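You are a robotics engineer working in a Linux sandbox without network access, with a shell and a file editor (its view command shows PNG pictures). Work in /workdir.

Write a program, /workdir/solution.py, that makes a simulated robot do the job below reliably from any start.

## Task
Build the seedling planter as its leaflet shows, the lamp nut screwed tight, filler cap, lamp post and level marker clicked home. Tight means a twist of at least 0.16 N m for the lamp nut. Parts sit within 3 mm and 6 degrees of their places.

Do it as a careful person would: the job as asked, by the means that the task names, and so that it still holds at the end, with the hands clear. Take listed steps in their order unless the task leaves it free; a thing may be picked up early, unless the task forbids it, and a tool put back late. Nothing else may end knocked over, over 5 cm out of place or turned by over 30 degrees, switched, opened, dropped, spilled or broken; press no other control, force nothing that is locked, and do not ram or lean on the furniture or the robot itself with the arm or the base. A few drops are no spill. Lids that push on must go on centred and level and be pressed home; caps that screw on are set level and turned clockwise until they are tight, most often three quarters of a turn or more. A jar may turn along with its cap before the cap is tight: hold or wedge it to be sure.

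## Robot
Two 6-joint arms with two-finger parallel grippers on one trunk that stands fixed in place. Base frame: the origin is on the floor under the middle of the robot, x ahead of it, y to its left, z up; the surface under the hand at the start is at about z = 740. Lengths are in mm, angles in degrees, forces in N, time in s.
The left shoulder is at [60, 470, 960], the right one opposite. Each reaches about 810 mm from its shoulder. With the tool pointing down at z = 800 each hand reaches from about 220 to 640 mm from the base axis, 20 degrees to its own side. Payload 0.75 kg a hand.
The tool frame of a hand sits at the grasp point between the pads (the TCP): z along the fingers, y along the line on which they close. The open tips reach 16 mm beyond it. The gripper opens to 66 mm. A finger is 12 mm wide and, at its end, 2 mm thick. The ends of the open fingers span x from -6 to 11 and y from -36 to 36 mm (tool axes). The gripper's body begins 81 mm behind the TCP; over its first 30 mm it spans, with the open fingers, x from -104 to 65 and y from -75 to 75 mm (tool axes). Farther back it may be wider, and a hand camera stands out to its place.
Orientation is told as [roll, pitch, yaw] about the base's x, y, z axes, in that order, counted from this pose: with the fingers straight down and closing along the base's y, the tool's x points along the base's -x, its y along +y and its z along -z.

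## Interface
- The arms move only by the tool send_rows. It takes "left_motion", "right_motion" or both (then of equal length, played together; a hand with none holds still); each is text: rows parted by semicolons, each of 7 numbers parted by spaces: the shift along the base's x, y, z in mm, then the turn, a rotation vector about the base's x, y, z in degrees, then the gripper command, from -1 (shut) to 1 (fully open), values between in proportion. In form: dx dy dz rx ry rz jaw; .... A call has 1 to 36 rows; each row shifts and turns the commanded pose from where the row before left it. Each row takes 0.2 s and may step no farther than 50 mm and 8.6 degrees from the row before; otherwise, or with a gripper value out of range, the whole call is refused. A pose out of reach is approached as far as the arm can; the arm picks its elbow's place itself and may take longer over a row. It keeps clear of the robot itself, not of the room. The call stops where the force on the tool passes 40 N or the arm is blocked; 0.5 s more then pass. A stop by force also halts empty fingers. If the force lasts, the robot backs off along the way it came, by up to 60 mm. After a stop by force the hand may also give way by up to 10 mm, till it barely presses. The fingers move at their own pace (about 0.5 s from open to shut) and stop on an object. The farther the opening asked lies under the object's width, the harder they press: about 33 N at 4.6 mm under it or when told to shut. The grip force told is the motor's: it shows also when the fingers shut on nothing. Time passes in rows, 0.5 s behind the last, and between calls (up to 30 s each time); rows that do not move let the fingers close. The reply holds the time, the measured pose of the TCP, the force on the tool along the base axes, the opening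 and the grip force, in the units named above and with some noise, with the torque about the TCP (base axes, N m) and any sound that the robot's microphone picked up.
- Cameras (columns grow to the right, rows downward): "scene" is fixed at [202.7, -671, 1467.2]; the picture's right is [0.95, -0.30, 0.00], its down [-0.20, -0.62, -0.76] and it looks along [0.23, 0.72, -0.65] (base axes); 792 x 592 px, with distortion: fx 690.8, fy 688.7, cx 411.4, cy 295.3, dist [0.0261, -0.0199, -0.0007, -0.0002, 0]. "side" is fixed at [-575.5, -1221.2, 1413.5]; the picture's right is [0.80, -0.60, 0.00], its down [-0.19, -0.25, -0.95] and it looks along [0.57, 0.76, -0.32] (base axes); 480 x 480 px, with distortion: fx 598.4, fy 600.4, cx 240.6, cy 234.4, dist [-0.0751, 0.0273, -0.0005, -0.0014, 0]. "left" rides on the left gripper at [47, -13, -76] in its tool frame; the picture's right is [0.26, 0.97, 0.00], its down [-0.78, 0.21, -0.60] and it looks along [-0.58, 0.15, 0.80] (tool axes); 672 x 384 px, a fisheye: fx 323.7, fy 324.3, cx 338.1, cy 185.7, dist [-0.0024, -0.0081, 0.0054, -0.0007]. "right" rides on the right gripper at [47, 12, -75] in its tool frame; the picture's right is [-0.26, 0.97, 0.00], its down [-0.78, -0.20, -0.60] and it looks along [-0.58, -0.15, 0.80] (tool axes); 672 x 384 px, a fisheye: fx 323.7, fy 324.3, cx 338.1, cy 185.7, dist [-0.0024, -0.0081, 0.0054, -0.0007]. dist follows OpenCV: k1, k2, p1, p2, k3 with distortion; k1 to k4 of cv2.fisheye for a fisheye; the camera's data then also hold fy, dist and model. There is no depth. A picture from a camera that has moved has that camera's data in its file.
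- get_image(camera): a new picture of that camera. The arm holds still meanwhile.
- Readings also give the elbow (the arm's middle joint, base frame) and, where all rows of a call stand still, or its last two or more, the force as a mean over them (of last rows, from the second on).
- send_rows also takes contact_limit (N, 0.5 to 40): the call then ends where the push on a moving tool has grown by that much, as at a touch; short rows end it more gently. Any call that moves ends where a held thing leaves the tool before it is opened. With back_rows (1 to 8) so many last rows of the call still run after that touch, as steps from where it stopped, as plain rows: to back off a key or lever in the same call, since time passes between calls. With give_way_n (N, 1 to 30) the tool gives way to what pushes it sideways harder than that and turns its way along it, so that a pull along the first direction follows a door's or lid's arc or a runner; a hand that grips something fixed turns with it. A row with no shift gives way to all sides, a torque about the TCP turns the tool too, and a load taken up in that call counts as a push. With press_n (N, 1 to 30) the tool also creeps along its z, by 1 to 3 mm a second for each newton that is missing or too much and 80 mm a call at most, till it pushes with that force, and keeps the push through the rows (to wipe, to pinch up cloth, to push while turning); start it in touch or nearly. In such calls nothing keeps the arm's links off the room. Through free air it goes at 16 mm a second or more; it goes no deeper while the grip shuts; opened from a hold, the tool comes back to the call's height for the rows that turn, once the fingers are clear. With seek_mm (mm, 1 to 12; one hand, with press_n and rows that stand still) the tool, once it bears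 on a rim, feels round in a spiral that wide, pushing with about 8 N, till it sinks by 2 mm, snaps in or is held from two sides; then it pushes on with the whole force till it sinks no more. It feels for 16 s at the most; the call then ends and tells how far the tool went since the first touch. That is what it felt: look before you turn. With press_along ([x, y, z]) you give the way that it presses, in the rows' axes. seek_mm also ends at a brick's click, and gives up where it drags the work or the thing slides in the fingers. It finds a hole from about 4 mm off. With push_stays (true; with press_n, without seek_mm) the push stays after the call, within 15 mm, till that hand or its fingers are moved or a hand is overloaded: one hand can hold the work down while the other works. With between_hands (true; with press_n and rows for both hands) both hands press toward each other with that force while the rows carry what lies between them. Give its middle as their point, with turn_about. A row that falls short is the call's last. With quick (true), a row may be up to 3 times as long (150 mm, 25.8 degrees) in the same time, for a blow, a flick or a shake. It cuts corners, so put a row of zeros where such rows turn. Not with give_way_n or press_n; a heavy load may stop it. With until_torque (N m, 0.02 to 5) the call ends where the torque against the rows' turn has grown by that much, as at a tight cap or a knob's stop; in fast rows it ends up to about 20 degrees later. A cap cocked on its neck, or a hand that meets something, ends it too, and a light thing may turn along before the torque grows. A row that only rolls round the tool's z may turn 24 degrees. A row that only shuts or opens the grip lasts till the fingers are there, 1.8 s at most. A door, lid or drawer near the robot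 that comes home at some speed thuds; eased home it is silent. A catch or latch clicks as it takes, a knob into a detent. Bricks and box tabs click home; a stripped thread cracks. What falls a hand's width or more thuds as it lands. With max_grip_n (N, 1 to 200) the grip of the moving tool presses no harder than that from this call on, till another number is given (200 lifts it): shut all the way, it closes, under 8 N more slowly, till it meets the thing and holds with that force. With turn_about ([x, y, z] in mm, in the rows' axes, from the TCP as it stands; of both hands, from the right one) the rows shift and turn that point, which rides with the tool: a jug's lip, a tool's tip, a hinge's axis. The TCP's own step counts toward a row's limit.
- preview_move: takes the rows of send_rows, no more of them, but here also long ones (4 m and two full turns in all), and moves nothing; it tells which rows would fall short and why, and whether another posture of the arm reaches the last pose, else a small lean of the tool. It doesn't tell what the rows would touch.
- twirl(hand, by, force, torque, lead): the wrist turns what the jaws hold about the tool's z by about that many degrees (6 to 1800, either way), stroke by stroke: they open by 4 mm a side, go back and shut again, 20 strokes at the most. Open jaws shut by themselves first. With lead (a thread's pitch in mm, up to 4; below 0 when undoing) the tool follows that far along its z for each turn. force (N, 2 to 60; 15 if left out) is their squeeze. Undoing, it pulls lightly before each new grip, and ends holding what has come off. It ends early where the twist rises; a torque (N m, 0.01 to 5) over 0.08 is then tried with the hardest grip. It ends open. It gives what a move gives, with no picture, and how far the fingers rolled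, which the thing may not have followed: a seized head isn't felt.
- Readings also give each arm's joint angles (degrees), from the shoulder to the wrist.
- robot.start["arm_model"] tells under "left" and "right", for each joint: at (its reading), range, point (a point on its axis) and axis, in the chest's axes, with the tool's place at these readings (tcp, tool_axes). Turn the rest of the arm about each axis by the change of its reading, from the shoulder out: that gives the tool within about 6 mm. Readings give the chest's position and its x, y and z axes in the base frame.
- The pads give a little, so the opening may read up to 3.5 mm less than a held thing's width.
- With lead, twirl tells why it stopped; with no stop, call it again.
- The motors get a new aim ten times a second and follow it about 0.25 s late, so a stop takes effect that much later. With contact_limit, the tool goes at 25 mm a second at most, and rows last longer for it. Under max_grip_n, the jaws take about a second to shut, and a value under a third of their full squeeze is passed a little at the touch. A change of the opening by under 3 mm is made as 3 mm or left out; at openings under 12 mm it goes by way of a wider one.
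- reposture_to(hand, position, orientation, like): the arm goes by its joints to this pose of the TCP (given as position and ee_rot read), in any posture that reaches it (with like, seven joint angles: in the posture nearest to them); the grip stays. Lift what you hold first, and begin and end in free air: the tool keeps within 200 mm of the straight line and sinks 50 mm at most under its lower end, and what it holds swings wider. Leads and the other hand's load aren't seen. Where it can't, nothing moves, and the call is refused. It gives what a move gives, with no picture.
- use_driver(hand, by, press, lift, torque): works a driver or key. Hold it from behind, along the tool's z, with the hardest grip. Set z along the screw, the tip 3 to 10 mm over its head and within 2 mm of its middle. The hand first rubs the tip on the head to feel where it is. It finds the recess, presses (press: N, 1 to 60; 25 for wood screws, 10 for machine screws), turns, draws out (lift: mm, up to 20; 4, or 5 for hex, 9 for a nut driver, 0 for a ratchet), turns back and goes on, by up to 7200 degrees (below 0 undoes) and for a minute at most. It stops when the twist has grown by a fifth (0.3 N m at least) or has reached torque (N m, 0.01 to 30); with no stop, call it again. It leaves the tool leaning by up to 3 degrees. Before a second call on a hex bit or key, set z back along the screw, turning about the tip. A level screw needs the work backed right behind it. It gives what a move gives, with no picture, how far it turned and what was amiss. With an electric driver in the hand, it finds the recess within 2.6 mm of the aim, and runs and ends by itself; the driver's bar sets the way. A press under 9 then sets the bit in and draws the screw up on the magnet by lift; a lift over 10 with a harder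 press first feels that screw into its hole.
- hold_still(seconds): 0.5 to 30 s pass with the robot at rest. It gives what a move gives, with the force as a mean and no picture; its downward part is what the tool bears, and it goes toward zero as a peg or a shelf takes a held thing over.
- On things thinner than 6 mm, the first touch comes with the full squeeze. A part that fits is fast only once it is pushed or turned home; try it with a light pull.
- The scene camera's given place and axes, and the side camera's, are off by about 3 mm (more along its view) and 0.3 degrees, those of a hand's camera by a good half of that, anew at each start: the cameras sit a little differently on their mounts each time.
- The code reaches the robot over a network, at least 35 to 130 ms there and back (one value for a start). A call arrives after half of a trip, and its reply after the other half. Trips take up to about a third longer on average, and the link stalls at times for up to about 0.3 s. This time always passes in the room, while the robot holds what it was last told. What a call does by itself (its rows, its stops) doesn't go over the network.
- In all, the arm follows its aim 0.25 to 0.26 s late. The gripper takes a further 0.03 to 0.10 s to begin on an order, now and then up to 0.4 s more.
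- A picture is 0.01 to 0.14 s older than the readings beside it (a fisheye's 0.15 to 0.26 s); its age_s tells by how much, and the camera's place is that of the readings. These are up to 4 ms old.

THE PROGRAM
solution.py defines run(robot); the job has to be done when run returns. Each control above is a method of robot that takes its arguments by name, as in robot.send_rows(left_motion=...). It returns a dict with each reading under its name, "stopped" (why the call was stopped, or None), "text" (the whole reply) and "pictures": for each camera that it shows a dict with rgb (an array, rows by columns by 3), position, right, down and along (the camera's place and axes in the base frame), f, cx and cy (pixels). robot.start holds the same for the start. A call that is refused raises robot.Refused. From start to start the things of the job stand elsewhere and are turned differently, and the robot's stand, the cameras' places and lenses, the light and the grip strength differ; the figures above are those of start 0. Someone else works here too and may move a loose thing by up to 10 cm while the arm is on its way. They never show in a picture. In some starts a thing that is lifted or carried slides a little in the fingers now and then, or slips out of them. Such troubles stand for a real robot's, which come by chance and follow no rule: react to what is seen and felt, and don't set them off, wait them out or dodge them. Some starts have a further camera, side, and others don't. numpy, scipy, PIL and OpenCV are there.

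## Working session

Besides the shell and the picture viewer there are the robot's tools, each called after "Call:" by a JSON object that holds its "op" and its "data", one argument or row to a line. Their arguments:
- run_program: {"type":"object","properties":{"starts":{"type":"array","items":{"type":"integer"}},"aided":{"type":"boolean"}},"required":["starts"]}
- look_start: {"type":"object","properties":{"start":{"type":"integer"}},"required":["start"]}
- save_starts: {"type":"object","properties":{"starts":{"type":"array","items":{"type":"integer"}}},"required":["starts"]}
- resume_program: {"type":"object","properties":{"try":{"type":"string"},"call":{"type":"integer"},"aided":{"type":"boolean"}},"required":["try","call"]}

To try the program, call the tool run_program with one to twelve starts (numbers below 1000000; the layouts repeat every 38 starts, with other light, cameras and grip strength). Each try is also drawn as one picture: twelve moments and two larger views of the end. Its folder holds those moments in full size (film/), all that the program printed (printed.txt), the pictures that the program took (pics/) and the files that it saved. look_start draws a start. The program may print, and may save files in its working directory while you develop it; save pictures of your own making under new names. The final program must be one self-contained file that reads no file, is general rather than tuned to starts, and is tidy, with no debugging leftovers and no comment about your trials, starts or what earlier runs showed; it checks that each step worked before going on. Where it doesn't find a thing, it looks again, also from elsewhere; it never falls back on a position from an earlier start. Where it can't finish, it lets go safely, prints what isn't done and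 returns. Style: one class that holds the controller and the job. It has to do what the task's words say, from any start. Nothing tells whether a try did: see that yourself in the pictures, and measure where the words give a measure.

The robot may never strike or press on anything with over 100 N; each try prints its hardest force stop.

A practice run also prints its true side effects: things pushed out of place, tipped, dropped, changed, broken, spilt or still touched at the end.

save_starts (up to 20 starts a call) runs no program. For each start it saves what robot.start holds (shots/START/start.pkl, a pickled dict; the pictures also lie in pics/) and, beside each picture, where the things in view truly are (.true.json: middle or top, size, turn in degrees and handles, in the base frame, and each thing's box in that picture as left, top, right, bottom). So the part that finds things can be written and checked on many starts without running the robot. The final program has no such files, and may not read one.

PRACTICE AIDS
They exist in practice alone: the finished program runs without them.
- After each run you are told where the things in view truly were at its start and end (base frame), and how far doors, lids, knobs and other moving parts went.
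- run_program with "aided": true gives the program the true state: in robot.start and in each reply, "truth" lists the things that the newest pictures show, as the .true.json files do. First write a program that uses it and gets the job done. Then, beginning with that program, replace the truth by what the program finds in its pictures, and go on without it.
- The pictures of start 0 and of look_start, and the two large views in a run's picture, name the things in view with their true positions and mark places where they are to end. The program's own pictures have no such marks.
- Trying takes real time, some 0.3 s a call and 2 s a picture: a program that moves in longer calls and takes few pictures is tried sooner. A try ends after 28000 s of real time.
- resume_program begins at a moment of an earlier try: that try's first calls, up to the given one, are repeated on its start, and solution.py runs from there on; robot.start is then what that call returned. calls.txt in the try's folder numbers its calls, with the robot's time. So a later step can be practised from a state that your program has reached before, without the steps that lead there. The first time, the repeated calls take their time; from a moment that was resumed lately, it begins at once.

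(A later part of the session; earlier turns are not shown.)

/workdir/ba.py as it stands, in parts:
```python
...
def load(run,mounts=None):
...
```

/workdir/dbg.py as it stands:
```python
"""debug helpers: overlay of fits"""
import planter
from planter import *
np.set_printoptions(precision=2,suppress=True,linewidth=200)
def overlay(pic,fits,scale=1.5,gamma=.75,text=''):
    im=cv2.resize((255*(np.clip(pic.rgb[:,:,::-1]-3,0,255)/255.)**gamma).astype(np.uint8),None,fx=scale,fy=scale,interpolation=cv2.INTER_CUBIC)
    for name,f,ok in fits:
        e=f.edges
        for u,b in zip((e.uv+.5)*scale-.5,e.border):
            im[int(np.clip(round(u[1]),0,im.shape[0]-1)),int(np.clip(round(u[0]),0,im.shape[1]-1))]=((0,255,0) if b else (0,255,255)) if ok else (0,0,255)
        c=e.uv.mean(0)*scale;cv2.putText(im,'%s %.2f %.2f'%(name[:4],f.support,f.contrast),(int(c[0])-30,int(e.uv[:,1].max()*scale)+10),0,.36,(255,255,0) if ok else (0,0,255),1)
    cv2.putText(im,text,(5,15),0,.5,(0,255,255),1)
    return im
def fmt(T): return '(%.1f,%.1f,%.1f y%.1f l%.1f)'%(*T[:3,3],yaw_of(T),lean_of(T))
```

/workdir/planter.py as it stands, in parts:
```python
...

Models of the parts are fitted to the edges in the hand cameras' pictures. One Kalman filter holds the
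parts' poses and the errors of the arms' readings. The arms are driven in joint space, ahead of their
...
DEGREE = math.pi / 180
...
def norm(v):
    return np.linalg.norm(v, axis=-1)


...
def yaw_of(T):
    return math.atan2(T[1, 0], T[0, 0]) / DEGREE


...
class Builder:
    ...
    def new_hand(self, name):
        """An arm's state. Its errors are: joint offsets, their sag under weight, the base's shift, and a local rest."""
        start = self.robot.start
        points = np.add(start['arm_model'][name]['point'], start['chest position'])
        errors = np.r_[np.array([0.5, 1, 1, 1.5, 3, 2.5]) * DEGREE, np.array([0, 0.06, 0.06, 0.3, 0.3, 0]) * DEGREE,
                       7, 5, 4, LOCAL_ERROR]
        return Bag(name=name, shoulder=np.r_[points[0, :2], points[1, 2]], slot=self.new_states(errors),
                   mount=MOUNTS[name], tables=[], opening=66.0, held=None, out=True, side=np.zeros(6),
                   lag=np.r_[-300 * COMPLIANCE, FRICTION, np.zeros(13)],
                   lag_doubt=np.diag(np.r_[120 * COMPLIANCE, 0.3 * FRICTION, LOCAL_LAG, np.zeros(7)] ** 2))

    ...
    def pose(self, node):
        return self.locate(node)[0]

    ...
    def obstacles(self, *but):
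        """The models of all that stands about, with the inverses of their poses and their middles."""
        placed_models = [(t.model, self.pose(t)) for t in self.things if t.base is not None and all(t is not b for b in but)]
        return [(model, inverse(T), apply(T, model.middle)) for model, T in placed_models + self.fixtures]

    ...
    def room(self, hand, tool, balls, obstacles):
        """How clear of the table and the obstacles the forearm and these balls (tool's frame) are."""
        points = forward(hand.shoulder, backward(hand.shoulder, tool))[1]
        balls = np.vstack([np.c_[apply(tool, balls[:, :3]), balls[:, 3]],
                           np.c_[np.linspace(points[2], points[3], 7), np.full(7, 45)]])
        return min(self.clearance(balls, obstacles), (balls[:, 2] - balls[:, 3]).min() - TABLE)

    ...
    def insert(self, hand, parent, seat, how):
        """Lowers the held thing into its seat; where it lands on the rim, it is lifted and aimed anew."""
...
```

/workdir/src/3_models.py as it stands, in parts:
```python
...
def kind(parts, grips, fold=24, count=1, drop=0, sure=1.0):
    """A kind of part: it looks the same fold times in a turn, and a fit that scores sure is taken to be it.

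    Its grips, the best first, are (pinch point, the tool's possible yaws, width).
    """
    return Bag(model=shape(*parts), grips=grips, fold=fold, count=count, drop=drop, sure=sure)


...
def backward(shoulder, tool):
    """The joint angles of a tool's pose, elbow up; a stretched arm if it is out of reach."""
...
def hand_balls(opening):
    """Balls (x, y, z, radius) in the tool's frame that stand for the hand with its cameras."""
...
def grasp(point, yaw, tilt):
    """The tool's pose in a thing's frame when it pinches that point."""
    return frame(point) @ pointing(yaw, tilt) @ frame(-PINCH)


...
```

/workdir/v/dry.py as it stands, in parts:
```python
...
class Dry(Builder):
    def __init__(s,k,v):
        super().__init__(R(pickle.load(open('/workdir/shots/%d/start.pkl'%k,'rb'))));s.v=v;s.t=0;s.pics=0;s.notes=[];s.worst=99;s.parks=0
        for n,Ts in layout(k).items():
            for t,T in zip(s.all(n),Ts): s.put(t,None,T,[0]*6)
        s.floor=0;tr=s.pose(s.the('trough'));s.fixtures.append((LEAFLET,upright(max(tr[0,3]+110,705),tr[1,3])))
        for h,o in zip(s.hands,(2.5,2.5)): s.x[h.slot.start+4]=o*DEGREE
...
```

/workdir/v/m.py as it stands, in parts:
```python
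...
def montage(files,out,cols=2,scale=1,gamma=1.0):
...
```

```bash
cd /workdir
cp -r src src_bak1; OMP_NUM_THREADS=1 timeout 550 python v/dry.py 2>&1 | cut -c1-330
```

```text
0 t=61 pics=9 cpu=6 floL0/0 capL0/0 marL0/10 
   FAIL Trouble('no way to tow the trough')
1 t=665 pics=89 cpu=19 floL0/0 capR0/10 marR0/0 troR0/10 troL0/10 pumL0/10 floL0/0 decL0/0 marR0/0 capR1/20 potL0/0 potL0/0 potL0/0 potL4/45 pluL0/0 pluL0/0 pluL0/0 pluL1/20 domR0/0 domR0/10 domR1/20 domR7/52 posR1/30 heaR0/0 nutR0/0 
   FAIL Trouble('no free way for the right hand')
2 t=686 pics=96 cpu=19 pumR0/0 floL0/0 capR0/10 marR0/0 troR0/10 troL0/10 pumL1/10 floL0/0 decL0/0 marR0/0 capR1/20 potL0/0 potL0/0 potL0/0 potL0/10 pluL0/0 pluL0/0 pluL0/0 pluL1/30 domR0/0 domR0/10 domR1/20 domR2/30 posR1/30 heaR0/0 nutR0/0
3 t=368 pics=48 cpu=12 pumL2/20 floL0/0 capR0/10 marR0/0 troR0/10 troL0/10 pumL1/10 floL0/0 decL0/10 marR0/0 capR1/20 potL0/0 potL0/0 potL0/0 
   FAIL Trouble('no way to carry the pot')
4 t=691 pics=96 cpu=21 pumL0/0 floL0/0 capL0/0 marR0/0 troR1/20 troL0/10 pumL0/10 floL0/0 decL0/10 marR0/0 capL1/20 potL0/0 potL0/0 potL0/0 potL0/10 pluL0/0 pluL0/0 pluL0/0 pluL2/38 domR0/0 domR0/10 domR1/20 domR2/30 posR1/30 heaR0/0 nutR0/0
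5 t=695 pics=96 cpu=20 pumL0/10 floL0/0 capR0/10 marR0/0 troR0/10 troL0/10 pumL0/10 floL0/0 decL0/10 marR0/0 capR1/20 potL0/0 potL0/0 potL0/0 potL1/20 pluL0/0 pluL0/0 pluL0/0 pluL1/30 domR0/0 domR0/10 domR1/20 domR2/30 posR1/30 heaR0/0 nutR0/0
6 t=581 pics=80 cpu=16 pumL0/0 floL0/0 capR0/10 marR0/0 troR1/10 troL0/10 pumL0/10 floL0/0 decL0/0 marR0/0 capR1/20 potL0/0 potL0/0 potL0/0 potL0/10 pluL0/0 pluL0/0 pluL1/20 pluL2/30 domR0/0 domR0/10 domR0/20 
   FAIL Trouble('no way to carry the dome')
7 t=665 pics=96 cpu=19 pumL0/0 floL0/0 capR0/10 marR0/0 troR0/10 troL0/10 pumL0/10 floL0/0 decL0/10 marR0/0 capR1/20 potL0/0 potL0/0 potL0/0 potL1/20 pluL0/0 pluL0/0 pluL0/0 pluL3/38 domR0/0 domR0/10 domR1/20 domR3/38 posR1/30 heaR0/0 nutR0/0
8 t=676 pics=96 cpu=18 pumL0/0 floL0/0 capR0/10 marR0/0 troR0/10 troL0/10 pumL0/10 floL0/0 decL0/0 marR0/0 capR1/20 potL0/0 potL0/0 potL0/0 potL0/10 pluL0/0 pluL0/0 pluL0/0 pluL4/45 domR0/0 domR0/10 domR1/20 domR3/38 posR1/30 heaR0/0 nutR0/0
9 t=721 pics=96 cpu=18 pumL0/0 floR0/0 capL0/0 marR0/0 troR1/10 troL0/10 pumL0/10 floR0/0 decL0/10 marR0/0 capL1/20 potL0/0 potL0/0 potL0/0 potL1/30 pluL0/0 pluL0/0 pluL0/0 pluL5/52 domR0/0 domR0/10 domR0/20 domR4/45 posR1/30 heaR0/0 nutR0/0
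10 t=679 pics=93 cpu=17 floL0/0 capL0/0 marL0/10 troR1/20 troL0/10 pumL0/10 floL0/0 decL0/0 marR0/0 capL1/20 potL0/0 potL0/0 potL0/0 potL4/38 pluL0/0 pluL0/0 pluL0/0 pluL2/38 domR0/0 domR0/10 domR1/20 domR2/30 posR1/30 heaR0/0 nutR0/0
11 t=558 pics=80 cpu=14 pumL0/0 floL0/0 capR0/10 marL0/0 troR1/20 troL0/10 pumL0/10 floL0/0 decL0/0 marL0/0 capR1/20 potL0/0 potL0/0 potL0/0 potL0/10 pluL0/0 pluL0/0 pluL0/0 pluL0/10 domR0/0 domR0/10 domR1/20 
   FAIL Trouble('no way to carry the dome')
12 t=706 pics=96 cpu=19 pumL0/0 floL0/0 capL1/20 marR0/0 troR0/10 troL0/10 pumL0/10 floL0/0 decL0/10 marR0/0 capR1/20 potL0/0 potL0/0 potL0/0 potL4/45 pluL0/0 pluL0/0 pluL0/0 pluL2/38 domR0/0 domR0/10 domR1/20 domR3/38 posR1/30 heaR0/0 nutR0/0
13 t=690 pics=96 cpu=18 pumL0/0 floL0/0 capR0/10 marR0/0 troR0/10 troL0/10 pumL0/10 floL0/0 decL0/0 marR0/0 capR1/20 potL0/0 potL0/0 potL0/0 potL6/52 pluL0/0 pluL0/0 pluL0/0 pluL0/10 domR0/0 domR0/10 domR0/20 domR2/30 posR1/30 heaR0/0 nutR0/0
14 t=349 pics=48 cpu=11 pumL0/0 floL0/0 capL1/20 marR0/0 troR0/10 troL0/10 pumL0/10 floL0/0 decL0/10 marR0/0 capR1/20 potL0/0 potL0/0 potL0/0 
   FAIL Trouble('no way to carry the pot')
15 t=564 pics=80 cpu=16 pumL0/0 floL0/0 capL0/10 marR0/0 troR1/10 troL0/10 pumL0/10 floL0/0 decL0/0 marR0/0 capL1/20 potL0/0 potL0/0 potL0/10 potL1/20 pluL0/0 pluL0/0 pluL0/0 pluL3/38 domR0/0 domR0/10 domR0/20 
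   FAIL Trouble('no way to carry the dome')
16 t=684 pics=93 cpu=18 floL0/0 capR0/0 marR0/0 troR1/20 troL0/10 pumL0/10 floL0/0 decL0/0 marR0/0 capR1/20 potL0/0 potL0/0 potL0/0 potL2/30 pluL0/0 pluL0/0 pluL0/0 pluL1/20 domR0/0 domR0/10 domR1/20 domR2/30 posR1/30 heaR0/0 nutR0/0
17 t=434 pics=64 cpu=14 pumL0/0 floL0/0 capL1/20 marR0/0 troR0/10 troL0/10 pumL0/10 floL0/0 decL0/10 marR0/0 capR1/20 potL0/0 potL0/0 potL0/0 potL1/20 pluL0/0 pluL0/0 pluL0/0 
   FAIL Trouble('no way to carry the plug')
18 t=563 pics=80 cpu=16 pumL0/0 floL0/0 capL1/20 marR0/0 troR1/10 troL0/10 pumL0/10 floL0/0 decL0/10 marR0/0 capR1/20 potL0/0 potL0/0 potL0/0 potL1/20 pluL0/0 pluL0/0 pluL0/0 pluL1/30 domR0/0 domR0/10 domR0/20 
   FAIL Trouble('no way to carry the dome')
19 t=679 pics=96 cpu=20 pumL0/0 floL0/0 capR0/10 marR0/0 troR0/10 troL0/10 pumL0/10 floL0/0 decL0/0 marR0/0 capR1/20 potL0/0 potL0/0 potL0/0 potL1/20 pluL0/0 pluL0/0 pluL0/0 pluL2/38 domR0/0 domR0/10 domR1/20 domR2/38 posR1/30 heaR0/0 nutR0/0
20 t=579 pics=80 cpu=18 pumL0/0 floR0/10 capR0/10 marL0/0 troR0/10 troL0/10 pumL0/10 floR0/0 decL0/10 marL0/0 capR1/20 potL0/0 potL0/0 potL0/0 potL1/20 pluL0/0 pluL0/0 pluL0/0 pluL1/20 domR0/0 domR0/10 domR1/20 
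   FAIL Trouble('no way to carry the dome')
21 t=701 pics=96 cpu=23 pumL0/10 floL0/0 capR0/0 marR0/0 troR0/10 troL0/10 pumL0/10 floL0/0 decL0/10 marR0/0 capR1/20 potL0/0 potL0/0 potL0/0 potL1/30 pluL0/0 pluL0/0 pluL0/0 pluL1/20 domR0/0 domR0/10 domR1/20 domR2/30 posR1/30 heaR0/0 nutR0/0
22 t=687 pics=96 cpu=22 pumL0/0 floL0/0 capR0/0 marR0/0 troR1/10 troL0/10 pumL0/10 floL0/0 decL0/0 marR0/0 capR1/20 potL0/0 potL0/0 potL0/0 potL4/45 pluL0/0 pluL0/0 pluL0/0 pluL1/20 domR0/0 domR0/10 domR1/20 domR3/38 posR1/30 heaR0/0 nutR0/0
23 t=537 pics=77 cpu=16 floL0/0 capL1/20 marR0/0 troR1/20 troL0/10 pumL0/10 floL0/0 decL2/0 marR0/0 capR1/20 potL0/0 potL0/0 potL0/0 potL1/20 pluL0/0 pluL0/0 pluL0/0 pluL6/52 domR0/0 domR0/10 domR0/20 
   FAIL Trouble('no way to carry the dome')
24 t=432 pics=64 cpu=16 pumL1/0 floL0/0 capL1/20 marR0/10 troR1/20 troL0/10 pumL0/10 floL0/0 decL1/0 marR0/0 capR1/20 potL0/0 potL0/0 potL0/0 potL1/10 pluL0/0 pluL0/0 pluL0/0 
   FAIL Trouble('no way to carry the plug')
25 t=654 pics=93 cpu=21 pumL0/0 floL0/0 capR0/10 troR0/10 troL0/10 pumL0/10 floL0/0 decL0/0 marR0/0 capR1/20 potL0/0 potL0/0 potL0/0 potL0/10 pluL0/0 pluL0/0 pluL0/0 pluL0/10 domR0/0 domR0/10 domR1/20 domR2/30 posR1/30 heaR0/0 nutR0/0
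26 t=570 pics=80 cpu=19 pumL0/0 floL0/0 capR0/10 marR0/0 troR0/10 troL0/10 pumL0/10 floL0/0 decL0/0 marR0/0 capR1/20 potL0/0 potL0/0 potL0/0 potL1/30 pluL0/0 pluL0/0 pluL0/0 pluL1/20 domR0/0 domR0/10 domR1/20 
   FAIL Trouble('no way to carry the dome')
27 t=575 pics=80 cpu=19 pumL0/0 floL0/0 capR0/10 marL0/0 troR1/10 troL0/10 pumL0/10 floL0/0 decL0/10 marL0/0 capR1/20 potL0/0 potL0/0 potL0/0 potL4/45 pluL0/0 pluL0/0 pluL0/0 pluL3/38 domR0/0 domR0/10 domR1/20 
   FAIL Trouble('no way to carry the dome')
28 t=585 pics=80 cpu=18 pumL0/0 floL0/0 capL0/10 marR0/0 troR0/10 troL0/10 pumL1/10 floL0/0 decL0/10 marR0/0 capL1/20 potL0/0 potL0/0 potL0/0 potL4/45 pluL0/0 pluL0/0 pluL0/0 pluL1/30 domR0/0 domR0/10 domR0/20 
   FAIL Trouble('no way to carry the dome')
29 t=548 pics=80 cpu=17 pumL0/0 floL0/0 capR0/10 marR0/0 troR1/20 troL0/10 pumL0/10 floL0/0 decL0/0 marR0/0 capR1/20 potL0/0 potL0/0 potL0/0 potL2/38 pluL0/0 pluL0/0 pluL0/0 pluL0/10 domR0/0 domR0/10 domR0/20 
   FAIL Trouble('no way to carry the dome')
30 t=336 pics=48 cpu=12 pumL0/0 floL0/0 capL1/20 marR0/0 troR0/10 troL0/10 pumL0/10 floL0/0 decL0/0 marR0/0 capR1/20 potL0/0 potL0/0 potL0/0 
   FAIL Trouble('no way to carry the pot')
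31 t=427 pics=64 cpu=14 pumL0/0 floL0/0 capR0/10 marR0/0 troR0/10 troL0/10 pumL0/10 floL0/0 decL0/0 marR0/0 capR1/20 potL0/0 potL0/0 potL0/0 potL4/45 pluL0/0 pluL0/0 pluL0/0 
   FAIL Trouble('no way to carry the plug')
32 t=694 pics=96 cpu=19 pumL0/0 floL0/0 capR0/10 marR0/0 troR0/10 troL0/10 pumL0/10 floL0/0 decL0/0 marR0/0 capR1/20 potL0/0 potL0/0 potL0/0 potL2/30 pluL0/0 pluL0/0 pluL0/0 pluL2/30 domR0/0 domR0/10 domR1/20 domR2/30 posR1/30 heaR0/0 nutR0/0
33 t=571 pics=80 cpu=14 pumL0/0 floL0/0 capR0/10 marR0/0 troR1/10 troL0/10 pumL0/10 floL0/0 decL0/10 marR0/0 capR1/20 potL0/0 potL0/0 potL0/0 potL1/30 pluL0/0 pluL0/0 pluL0/0 pluL1/30 domR0/0 domR0/10 domR1/20 
   FAIL Trouble('no way to carry the dome')
34 t=545 pics=80 cpu=13 pumL0/0 floL0/0 capR0/10 marR0/0 troR1/10 troL0/10 pumL0/10 floL0/0 decL0/10 marR0/0 capR1/20 potL0/0 potL0/0 potL0/0 potL1/20 pluL0/0 pluL0/0 pluL0/0 pluL0/10 domR0/0 domR0/10 domR1/20 
   FAIL Trouble('no way to carry the dome')
35 t=589 pics=80 cpu=16 pumL0/0 floR0/10 capL0/0 marR0/0 troR1/20 troL0/10 pumL0/10 floR0/0 decL0/0 marR0/0 capL1/20 potL0/0 potL0/0 potL0/0 potL0/10 pluL0/0 pluL0/0 pluL0/0 pluL2/38 domR0/0 domR0/10 domR1/20 
   FAIL Trouble('no way to carry the dome')
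36 t=685 pics=96 cpu=18 pumL0/0 floL0/0 capR0/10 marR0/0 troR1/10 troL0/10 pumL0/10 floL0/0 decL0/10 marR0/0 capR1/20 potL0/0 potL0/0 potL0/0 potL0/10 pluL0/0 pluL0/0 pluL0/0 pluL1/20 domR0/0 domR0/10 domR1/20 domR2/30 posR1/30 heaR0/0 nutR0/0
37 t=671 pics=93 cpu=15 pumL0/0 floL0/0 capL1/20 troR0/10 troL0/10 pumL0/10 floL0/0 decL0/10 marR0/0 capR1/20 potL0/0 potL0/0 potL0/0 potL2/38 pluL0/0 pluL0/0 pluL0/0 pluL1/30 domR0/0 domR0/10 domR1/20 domR2/30 posR1/30 heaR0/0 nutR0/0
```

```bash
cd /workdir && cat > v/far.py <<'EOF'
import sys;sys.path.insert(0,'/workdir')
from v.dry import *
for k in range(38):
    b=Dry(k,0);out=[]
    for name in ('pot','plug','dome'):
        t=max(b.all(name),key=lambda t:min(norm((h.shoulder-b.pose(t)[:3,3])[:2]) for h in b.hands))
        h=min(b.hands,key=lambda h:norm((h.shoulder-b.pose(t)[:3,3])[:2]));T=b.pose(t);d=(T[:3,3]-h.shoulder)[:2]
        yaw=math.degrees(math.atan2(d[1],d[0]))-yaw_of(T);res=[]
        obs=b.obstacles(t,*b.all(name));point,_,w=t.kind.grips[0]
        for tilt in (30,38,45,52,60,68):
            tool=T@grasp(point,yaw,tilt);balls=hand_balls(min(w+18,66));balls[:,3]-=6*(balls[:,2]>0)
            res.append('%.0f/%.0f'%(backward(h.shoulder,tool)[2]/DEGREE,b.room(h,tool,balls,obs)))
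        if norm(d)>690: out.append('%s(%.0f,%.0f) d%.0f %s'%(name,*T[:2,3],norm(d),' '.join(res)))
    print(k,' | '.join(out))
EOF
python v/far.py
```

```text
0 
1 pot(777,364) d725 -79/28 -61/30 -45/30 -36/26 -29/13 -25/3 | dome(752,-351) d702 -64/-9 -43/-11 -33/-10 -26/-8 -21/-8 -17/-12
2 
3 pot(784,348) d734 -79/2 -79/7 -52/9 -41/11 -33/11 -29/1 | dome(743,-279) d709 -79/-45 -47/-29 -36/-17 -29/-10 -23/-9 -20/-10
4 plug(758,469) d698 -58/30 -40/30 -30/21 -23/15 -18/7 -14/-1
5 
6 dome(761,-328) d715 -79/-10 -52/-11 -40/-12 -32/-13 -26/-8 -22/-12
7 plug(756,347) d707 -72/7 -45/7 -34/5 -27/9 -21/7 -17/-1 | dome(749,-388) d694 -54/11 -38/11 -29/12 -22/11 -17/5 -14/-10
8 plug(777,376) d723 -79/30 -59/24 -44/12 -34/-1 -28/-12 -24/-12
9 plug(789,445) d729 -79/30 -67/30 -48/26 -38/21 -31/17 -26/11 | dome(761,-356) d710 -79/-14 -48/-10 -37/-13 -29/-15 -24/-8 -20/-11
10 pot(723,278) d690 -51/-14 -36/-12 -27/-11 -20/-11 -15/-10 -12/-10 | plug(759,376) d705 -68/30 -44/30 -34/30 -26/30 -20/21 -17/11
11 dome(790,-374) d736 -79/18 -79/9 -54/4 -43/3 -35/3 -31/-10
12 pot(776,362) d724 -79/30 -60/30 -44/30 -35/24 -29/9 -25/-5 | plug(759,484) d699 -59/30 -41/30 -31/30 -24/30 -18/26 -15/11 | dome(748,-385) d693 -54/8 -38/8 -29/9 -22/11 -17/5 -14/-10
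13 pot(767,307) d725 -79/-6 -62/-2 -45/-5 -36/0 -29/-1 -25/-5
14 pot(757,275) d724 -79/-24 -60/-23 -44/-22 -35/-21 -28/-22 -25/-20
15 plug(773,405) d716 -79/30 -52/24 -39/12 -31/-1 -25/-8 -21/-11 | dome(777,-300) d737 -79/-28 -79/-28 -55/-24 -43/-22 -36/-18 -31/-23
16 pot(744,356) d693 -54/28 -37/30 -28/30 -22/25 -16/12 -13/2
17 plug(783,349) d733 -79/4 -79/13 -50/12 -40/-1 -32/-13 -28/-11 | dome(760,-247) d735 -79/-26 -79/-32 -53/-27 -42/-22 -35/-13 -31/-21
18 dome(726,-236) d706 -70/-12 -45/-15 -35/-14 -27/-8 -22/-5 -19/-12
19 plug(755,361) d703 -65/30 -43/29 -33/23 -25/16 -20/7 -16/-2
20 dome(751,-340) d703 -65/-9 -43/-13 -33/-14 -26/-6 -21/-7 -18/-12
21 
22 pot(764,334) d717 -79/-1 -53/1 -40/-3 -32/2 -25/-0 -22/-5 | dome(762,-386) d707 -73/11 -46/11 -35/11 -28/11 -22/5 -19/-10
23 plug(795,470) d735 -79/30 -79/30 -52/25 -41/19 -33/17 -29/11 | dome(741,-300) d702 -63/-31 -43/-20 -33/-16 -26/-16 -20/-18 -17/-10
24 plug(791,386) d736 -79/30 -79/24 -53/12 -41/-1 -34/-12 -29/-9 | dome(774,-298) d734 -79/-30 -79/-29 -53/-26 -42/-22 -34/-15 -30/-23
25 
26 dome(778,-311) d735 -79/-20 -79/-18 -53/-15 -42/-12 -35/-12 -31/-14
27 pot(773,356) d722 -79/-1 -58/4 -43/4 -34/5 -28/5 -24/2 | plug(775,447) d715 -79/30 -52/30 -39/30 -31/30 -25/26 -21/11 | dome(759,-306) d718 -79/-27 -54/-22 -41/-17 -33/-13 -27/-12 -23/-11
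28 pot(777,395) d721 -79/21 -57/16 -42/12 -34/10 -27/7 -23/5
29 dome(786,-361) d734 -79/12 -79/2 -52/-6 -42/-8 -34/-9 -30/-10
30 pot(782,301) d741 -79/-11 -79/-9 -58/-6 -45/-10 -37/-8 -32/-11
31 pot(770,348) d720 -79/3 -56/8 -42/8 -33/9 -27/9 -23/-5 | plug(797,462) d737 -79/30 -79/30 -54/30 -42/30 -34/26 -30/11 | dome(767,-266) d736 -79/-41 -79/-42 -54/-41 -43/-30 -35/-20 -31/-21
32 pot(744,352) d694 -54/30 -38/30 -29/30 -22/30 -17/20 -13/5
33 dome(752,-261) d723 -79/-37 -59/-37 -44/-27 -35/-16 -29/-19 -25/-19
34 dome(743,-326) d698 -58/-13 -40/-11 -31/-10 -24/-8 -19/-9 -16/-10
35 plug(761,419) d703 -64/30 -43/24 -33/12 -25/-1 -20/-12 -16/-10 | dome(747,-268) d716 -79/-40 -53/-34 -40/-21 -32/-14 -26/-16 -23/-13
36 
37 
```

```bash
cd /workdir && ls shots/3 shots/3/pics; cat > v/leaf.py <<'EOF'
import sys;sys.path.insert(0,'/workdir')
from dbg import *
import pickle,v.m as M
out=[]
for k in map(int,sys.argv[1:]):
    st=pickle.load(open('shots/%d/start.pkl'%k,'rb'));p=st['pictures']['scene']
    R=np.array([p['right'],p['down'],p['along']]);K=np.array([[p['f'],0,p['cx']],[0,p['fy'],p['cy']],[0,0,1]])
    X,Y=np.meshgrid(np.arange(560,960,1.),np.arange(-450,450,1.));P=np.c_[X.ravel(),Y.ravel(),np.full(X.size,740)]
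    uv=cv2.projectPoints((P-p['position'])@R.T,np.zeros(3),np.zeros(3),K,np.array(p['dist']))[0].reshape(*X.shape,2).astype(np.float32)
    im=cv2.remap(np.ascontiguousarray(p['rgb'][:,:,::-1]),uv,None,cv2.INTER_LINEAR)[::-1].copy();im=(255*(im/255.)**.7).astype(np.uint8)
    for x in range(600,960,100): cv2.line(im,(x-560,0),(x-560,900),(0,255,255) if x==700 else (0,120,120))
    for y in range(-400,450,100): cv2.line(im,(0,449-y),(400,449-y),(0,255,255) if y==0 else (0,120,120))
    cv2.putText(im,str(k),(5,20),0,.7,(0,0,255),2);out.append(cv2.resize(im,None,fx=.6,fy=.6,interpolation=cv2.INTER_AREA))
M.montage(out,'v/a.png',7)
EOF
python v/leaf.py 0 1 2 3 6 10 13 14 15 17 18 22 30 33
```

```text
shots/3:
pics
start.pkl

shots/3/pics:
000_left.json
000_left.png
000_left.true.json
000_right.json
000_right.png
000_right.true.json
000_scene.json
000_scene.png
000_scene.true.json
000_side.json
000_side.png
000_side.true.json
```

View /workdir/v/a.png

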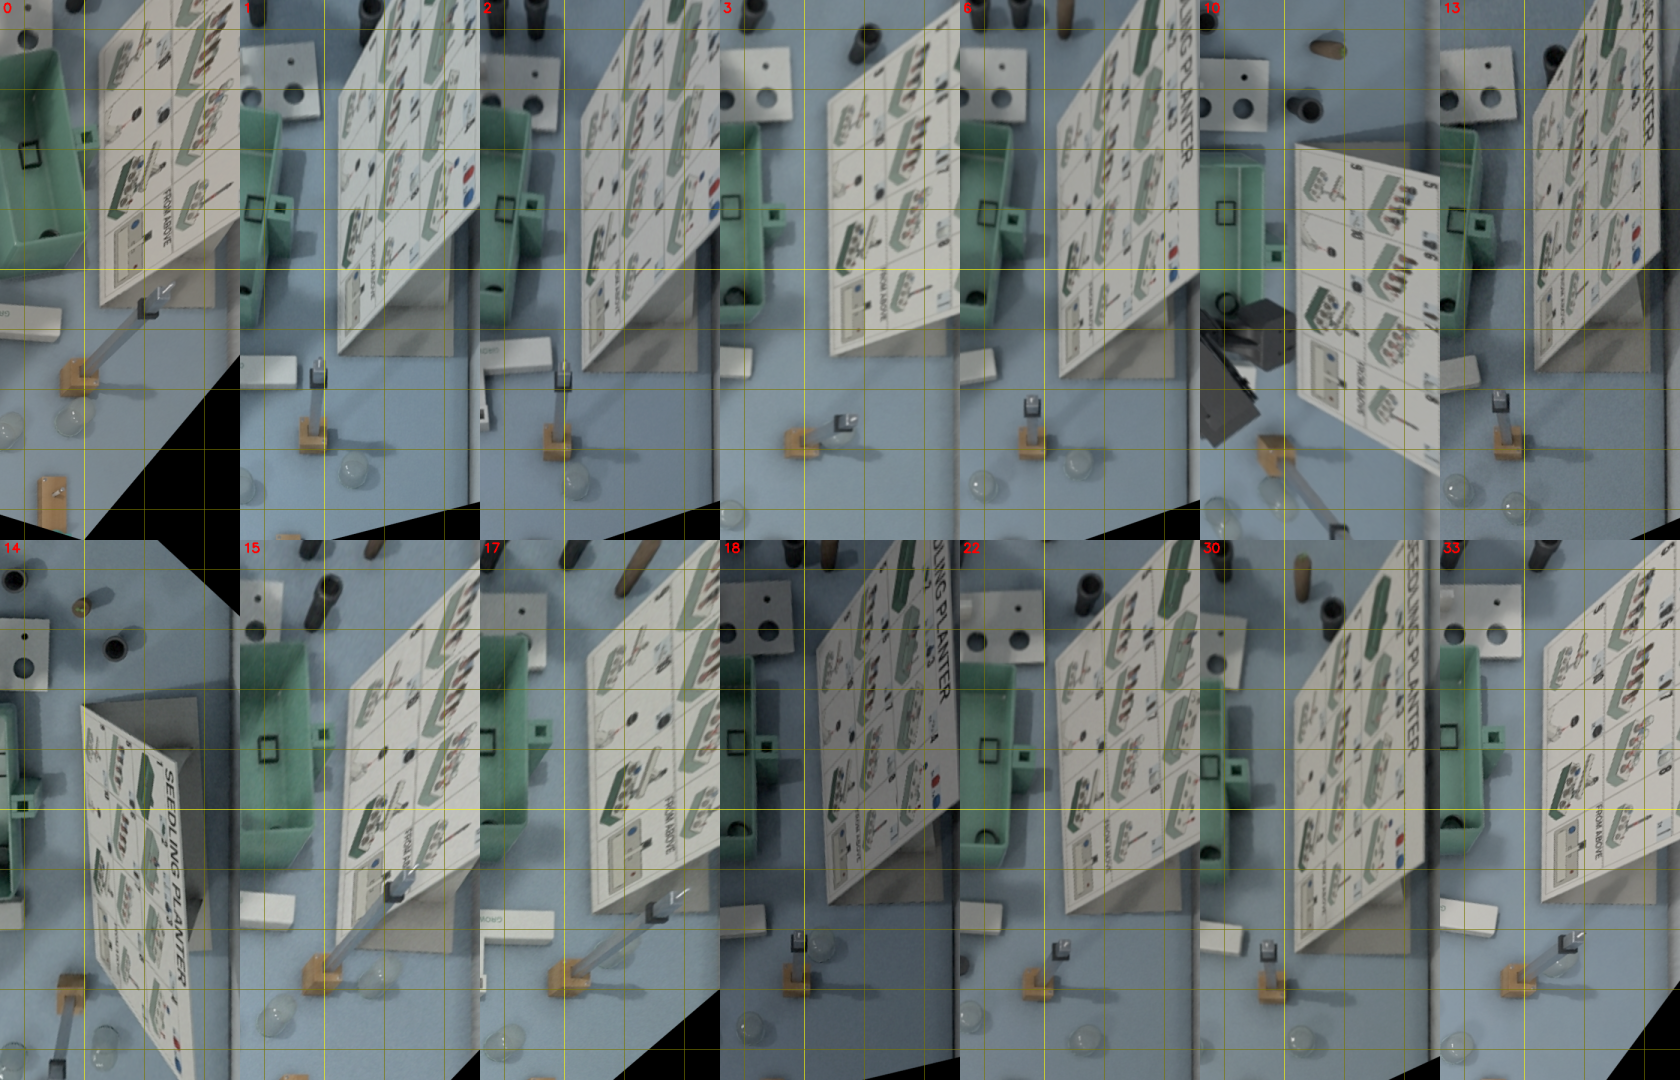

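```bash
cd /workdir && cat > v/leaf2.py <<'EOF'
import sys;sys.path.insert(0,'/workdir')
from dbg import *
import pickle,v.m as M
from scipy.optimize import least_squares
def proj(p,P):
    R=np.array([p['right'],p['down'],p['along']]);K=np.array([[p['f'],0,p['cx']],[0,p['fy'],p['cy']],[0,0,1]])
    return cv2.projectPoints((np.array(P,float)-p['position'])@R.T,np.zeros(3),np.zeros(3),K,np.array(p['dist']))[0].reshape(-1,2)
out=[]
L,A=float(sys.argv[1]),float(sys.argv[2])*DEGREE
for k,x,y in ((1,724,70),(3,741,68),(14,712,-35),(22,726,38)):
    st=pickle.load(open('shots/%d/start.pkl'%k,'rb'))
    for c in('scene','side'):
        if c not in st['pictures']: continue
        p=st['pictures'][c];im=np.ascontiguousarray(p['rgb'][:,:,::-1])
        P=[(x,y-212,740),(x,y+212,740),(x+L*math.cos(A),y+212,740+L*math.sin(A)),(x+L*math.cos(A),y-212,740+L*math.sin(A))]
        uv=proj(p,P);lo=(uv.min(0)-40).astype(int).clip(0);hi=(uv.max(0)+40).astype(int)
        s=520/max(hi-lo);im=cv2.resize(im[lo[1]:hi[1],lo[0]:hi[0]],None,fx=s,fy=s,interpolation=cv2.INTER_CUBIC)
        cv2.polylines(im,[((uv-lo+.5)*s).astype(np.int32)],True,(0,0,255));out.append(im)
M.montage(out,'v/a.png',3)
EOF
python v/leaf2.py 300 55
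```

```text
(no output)
```

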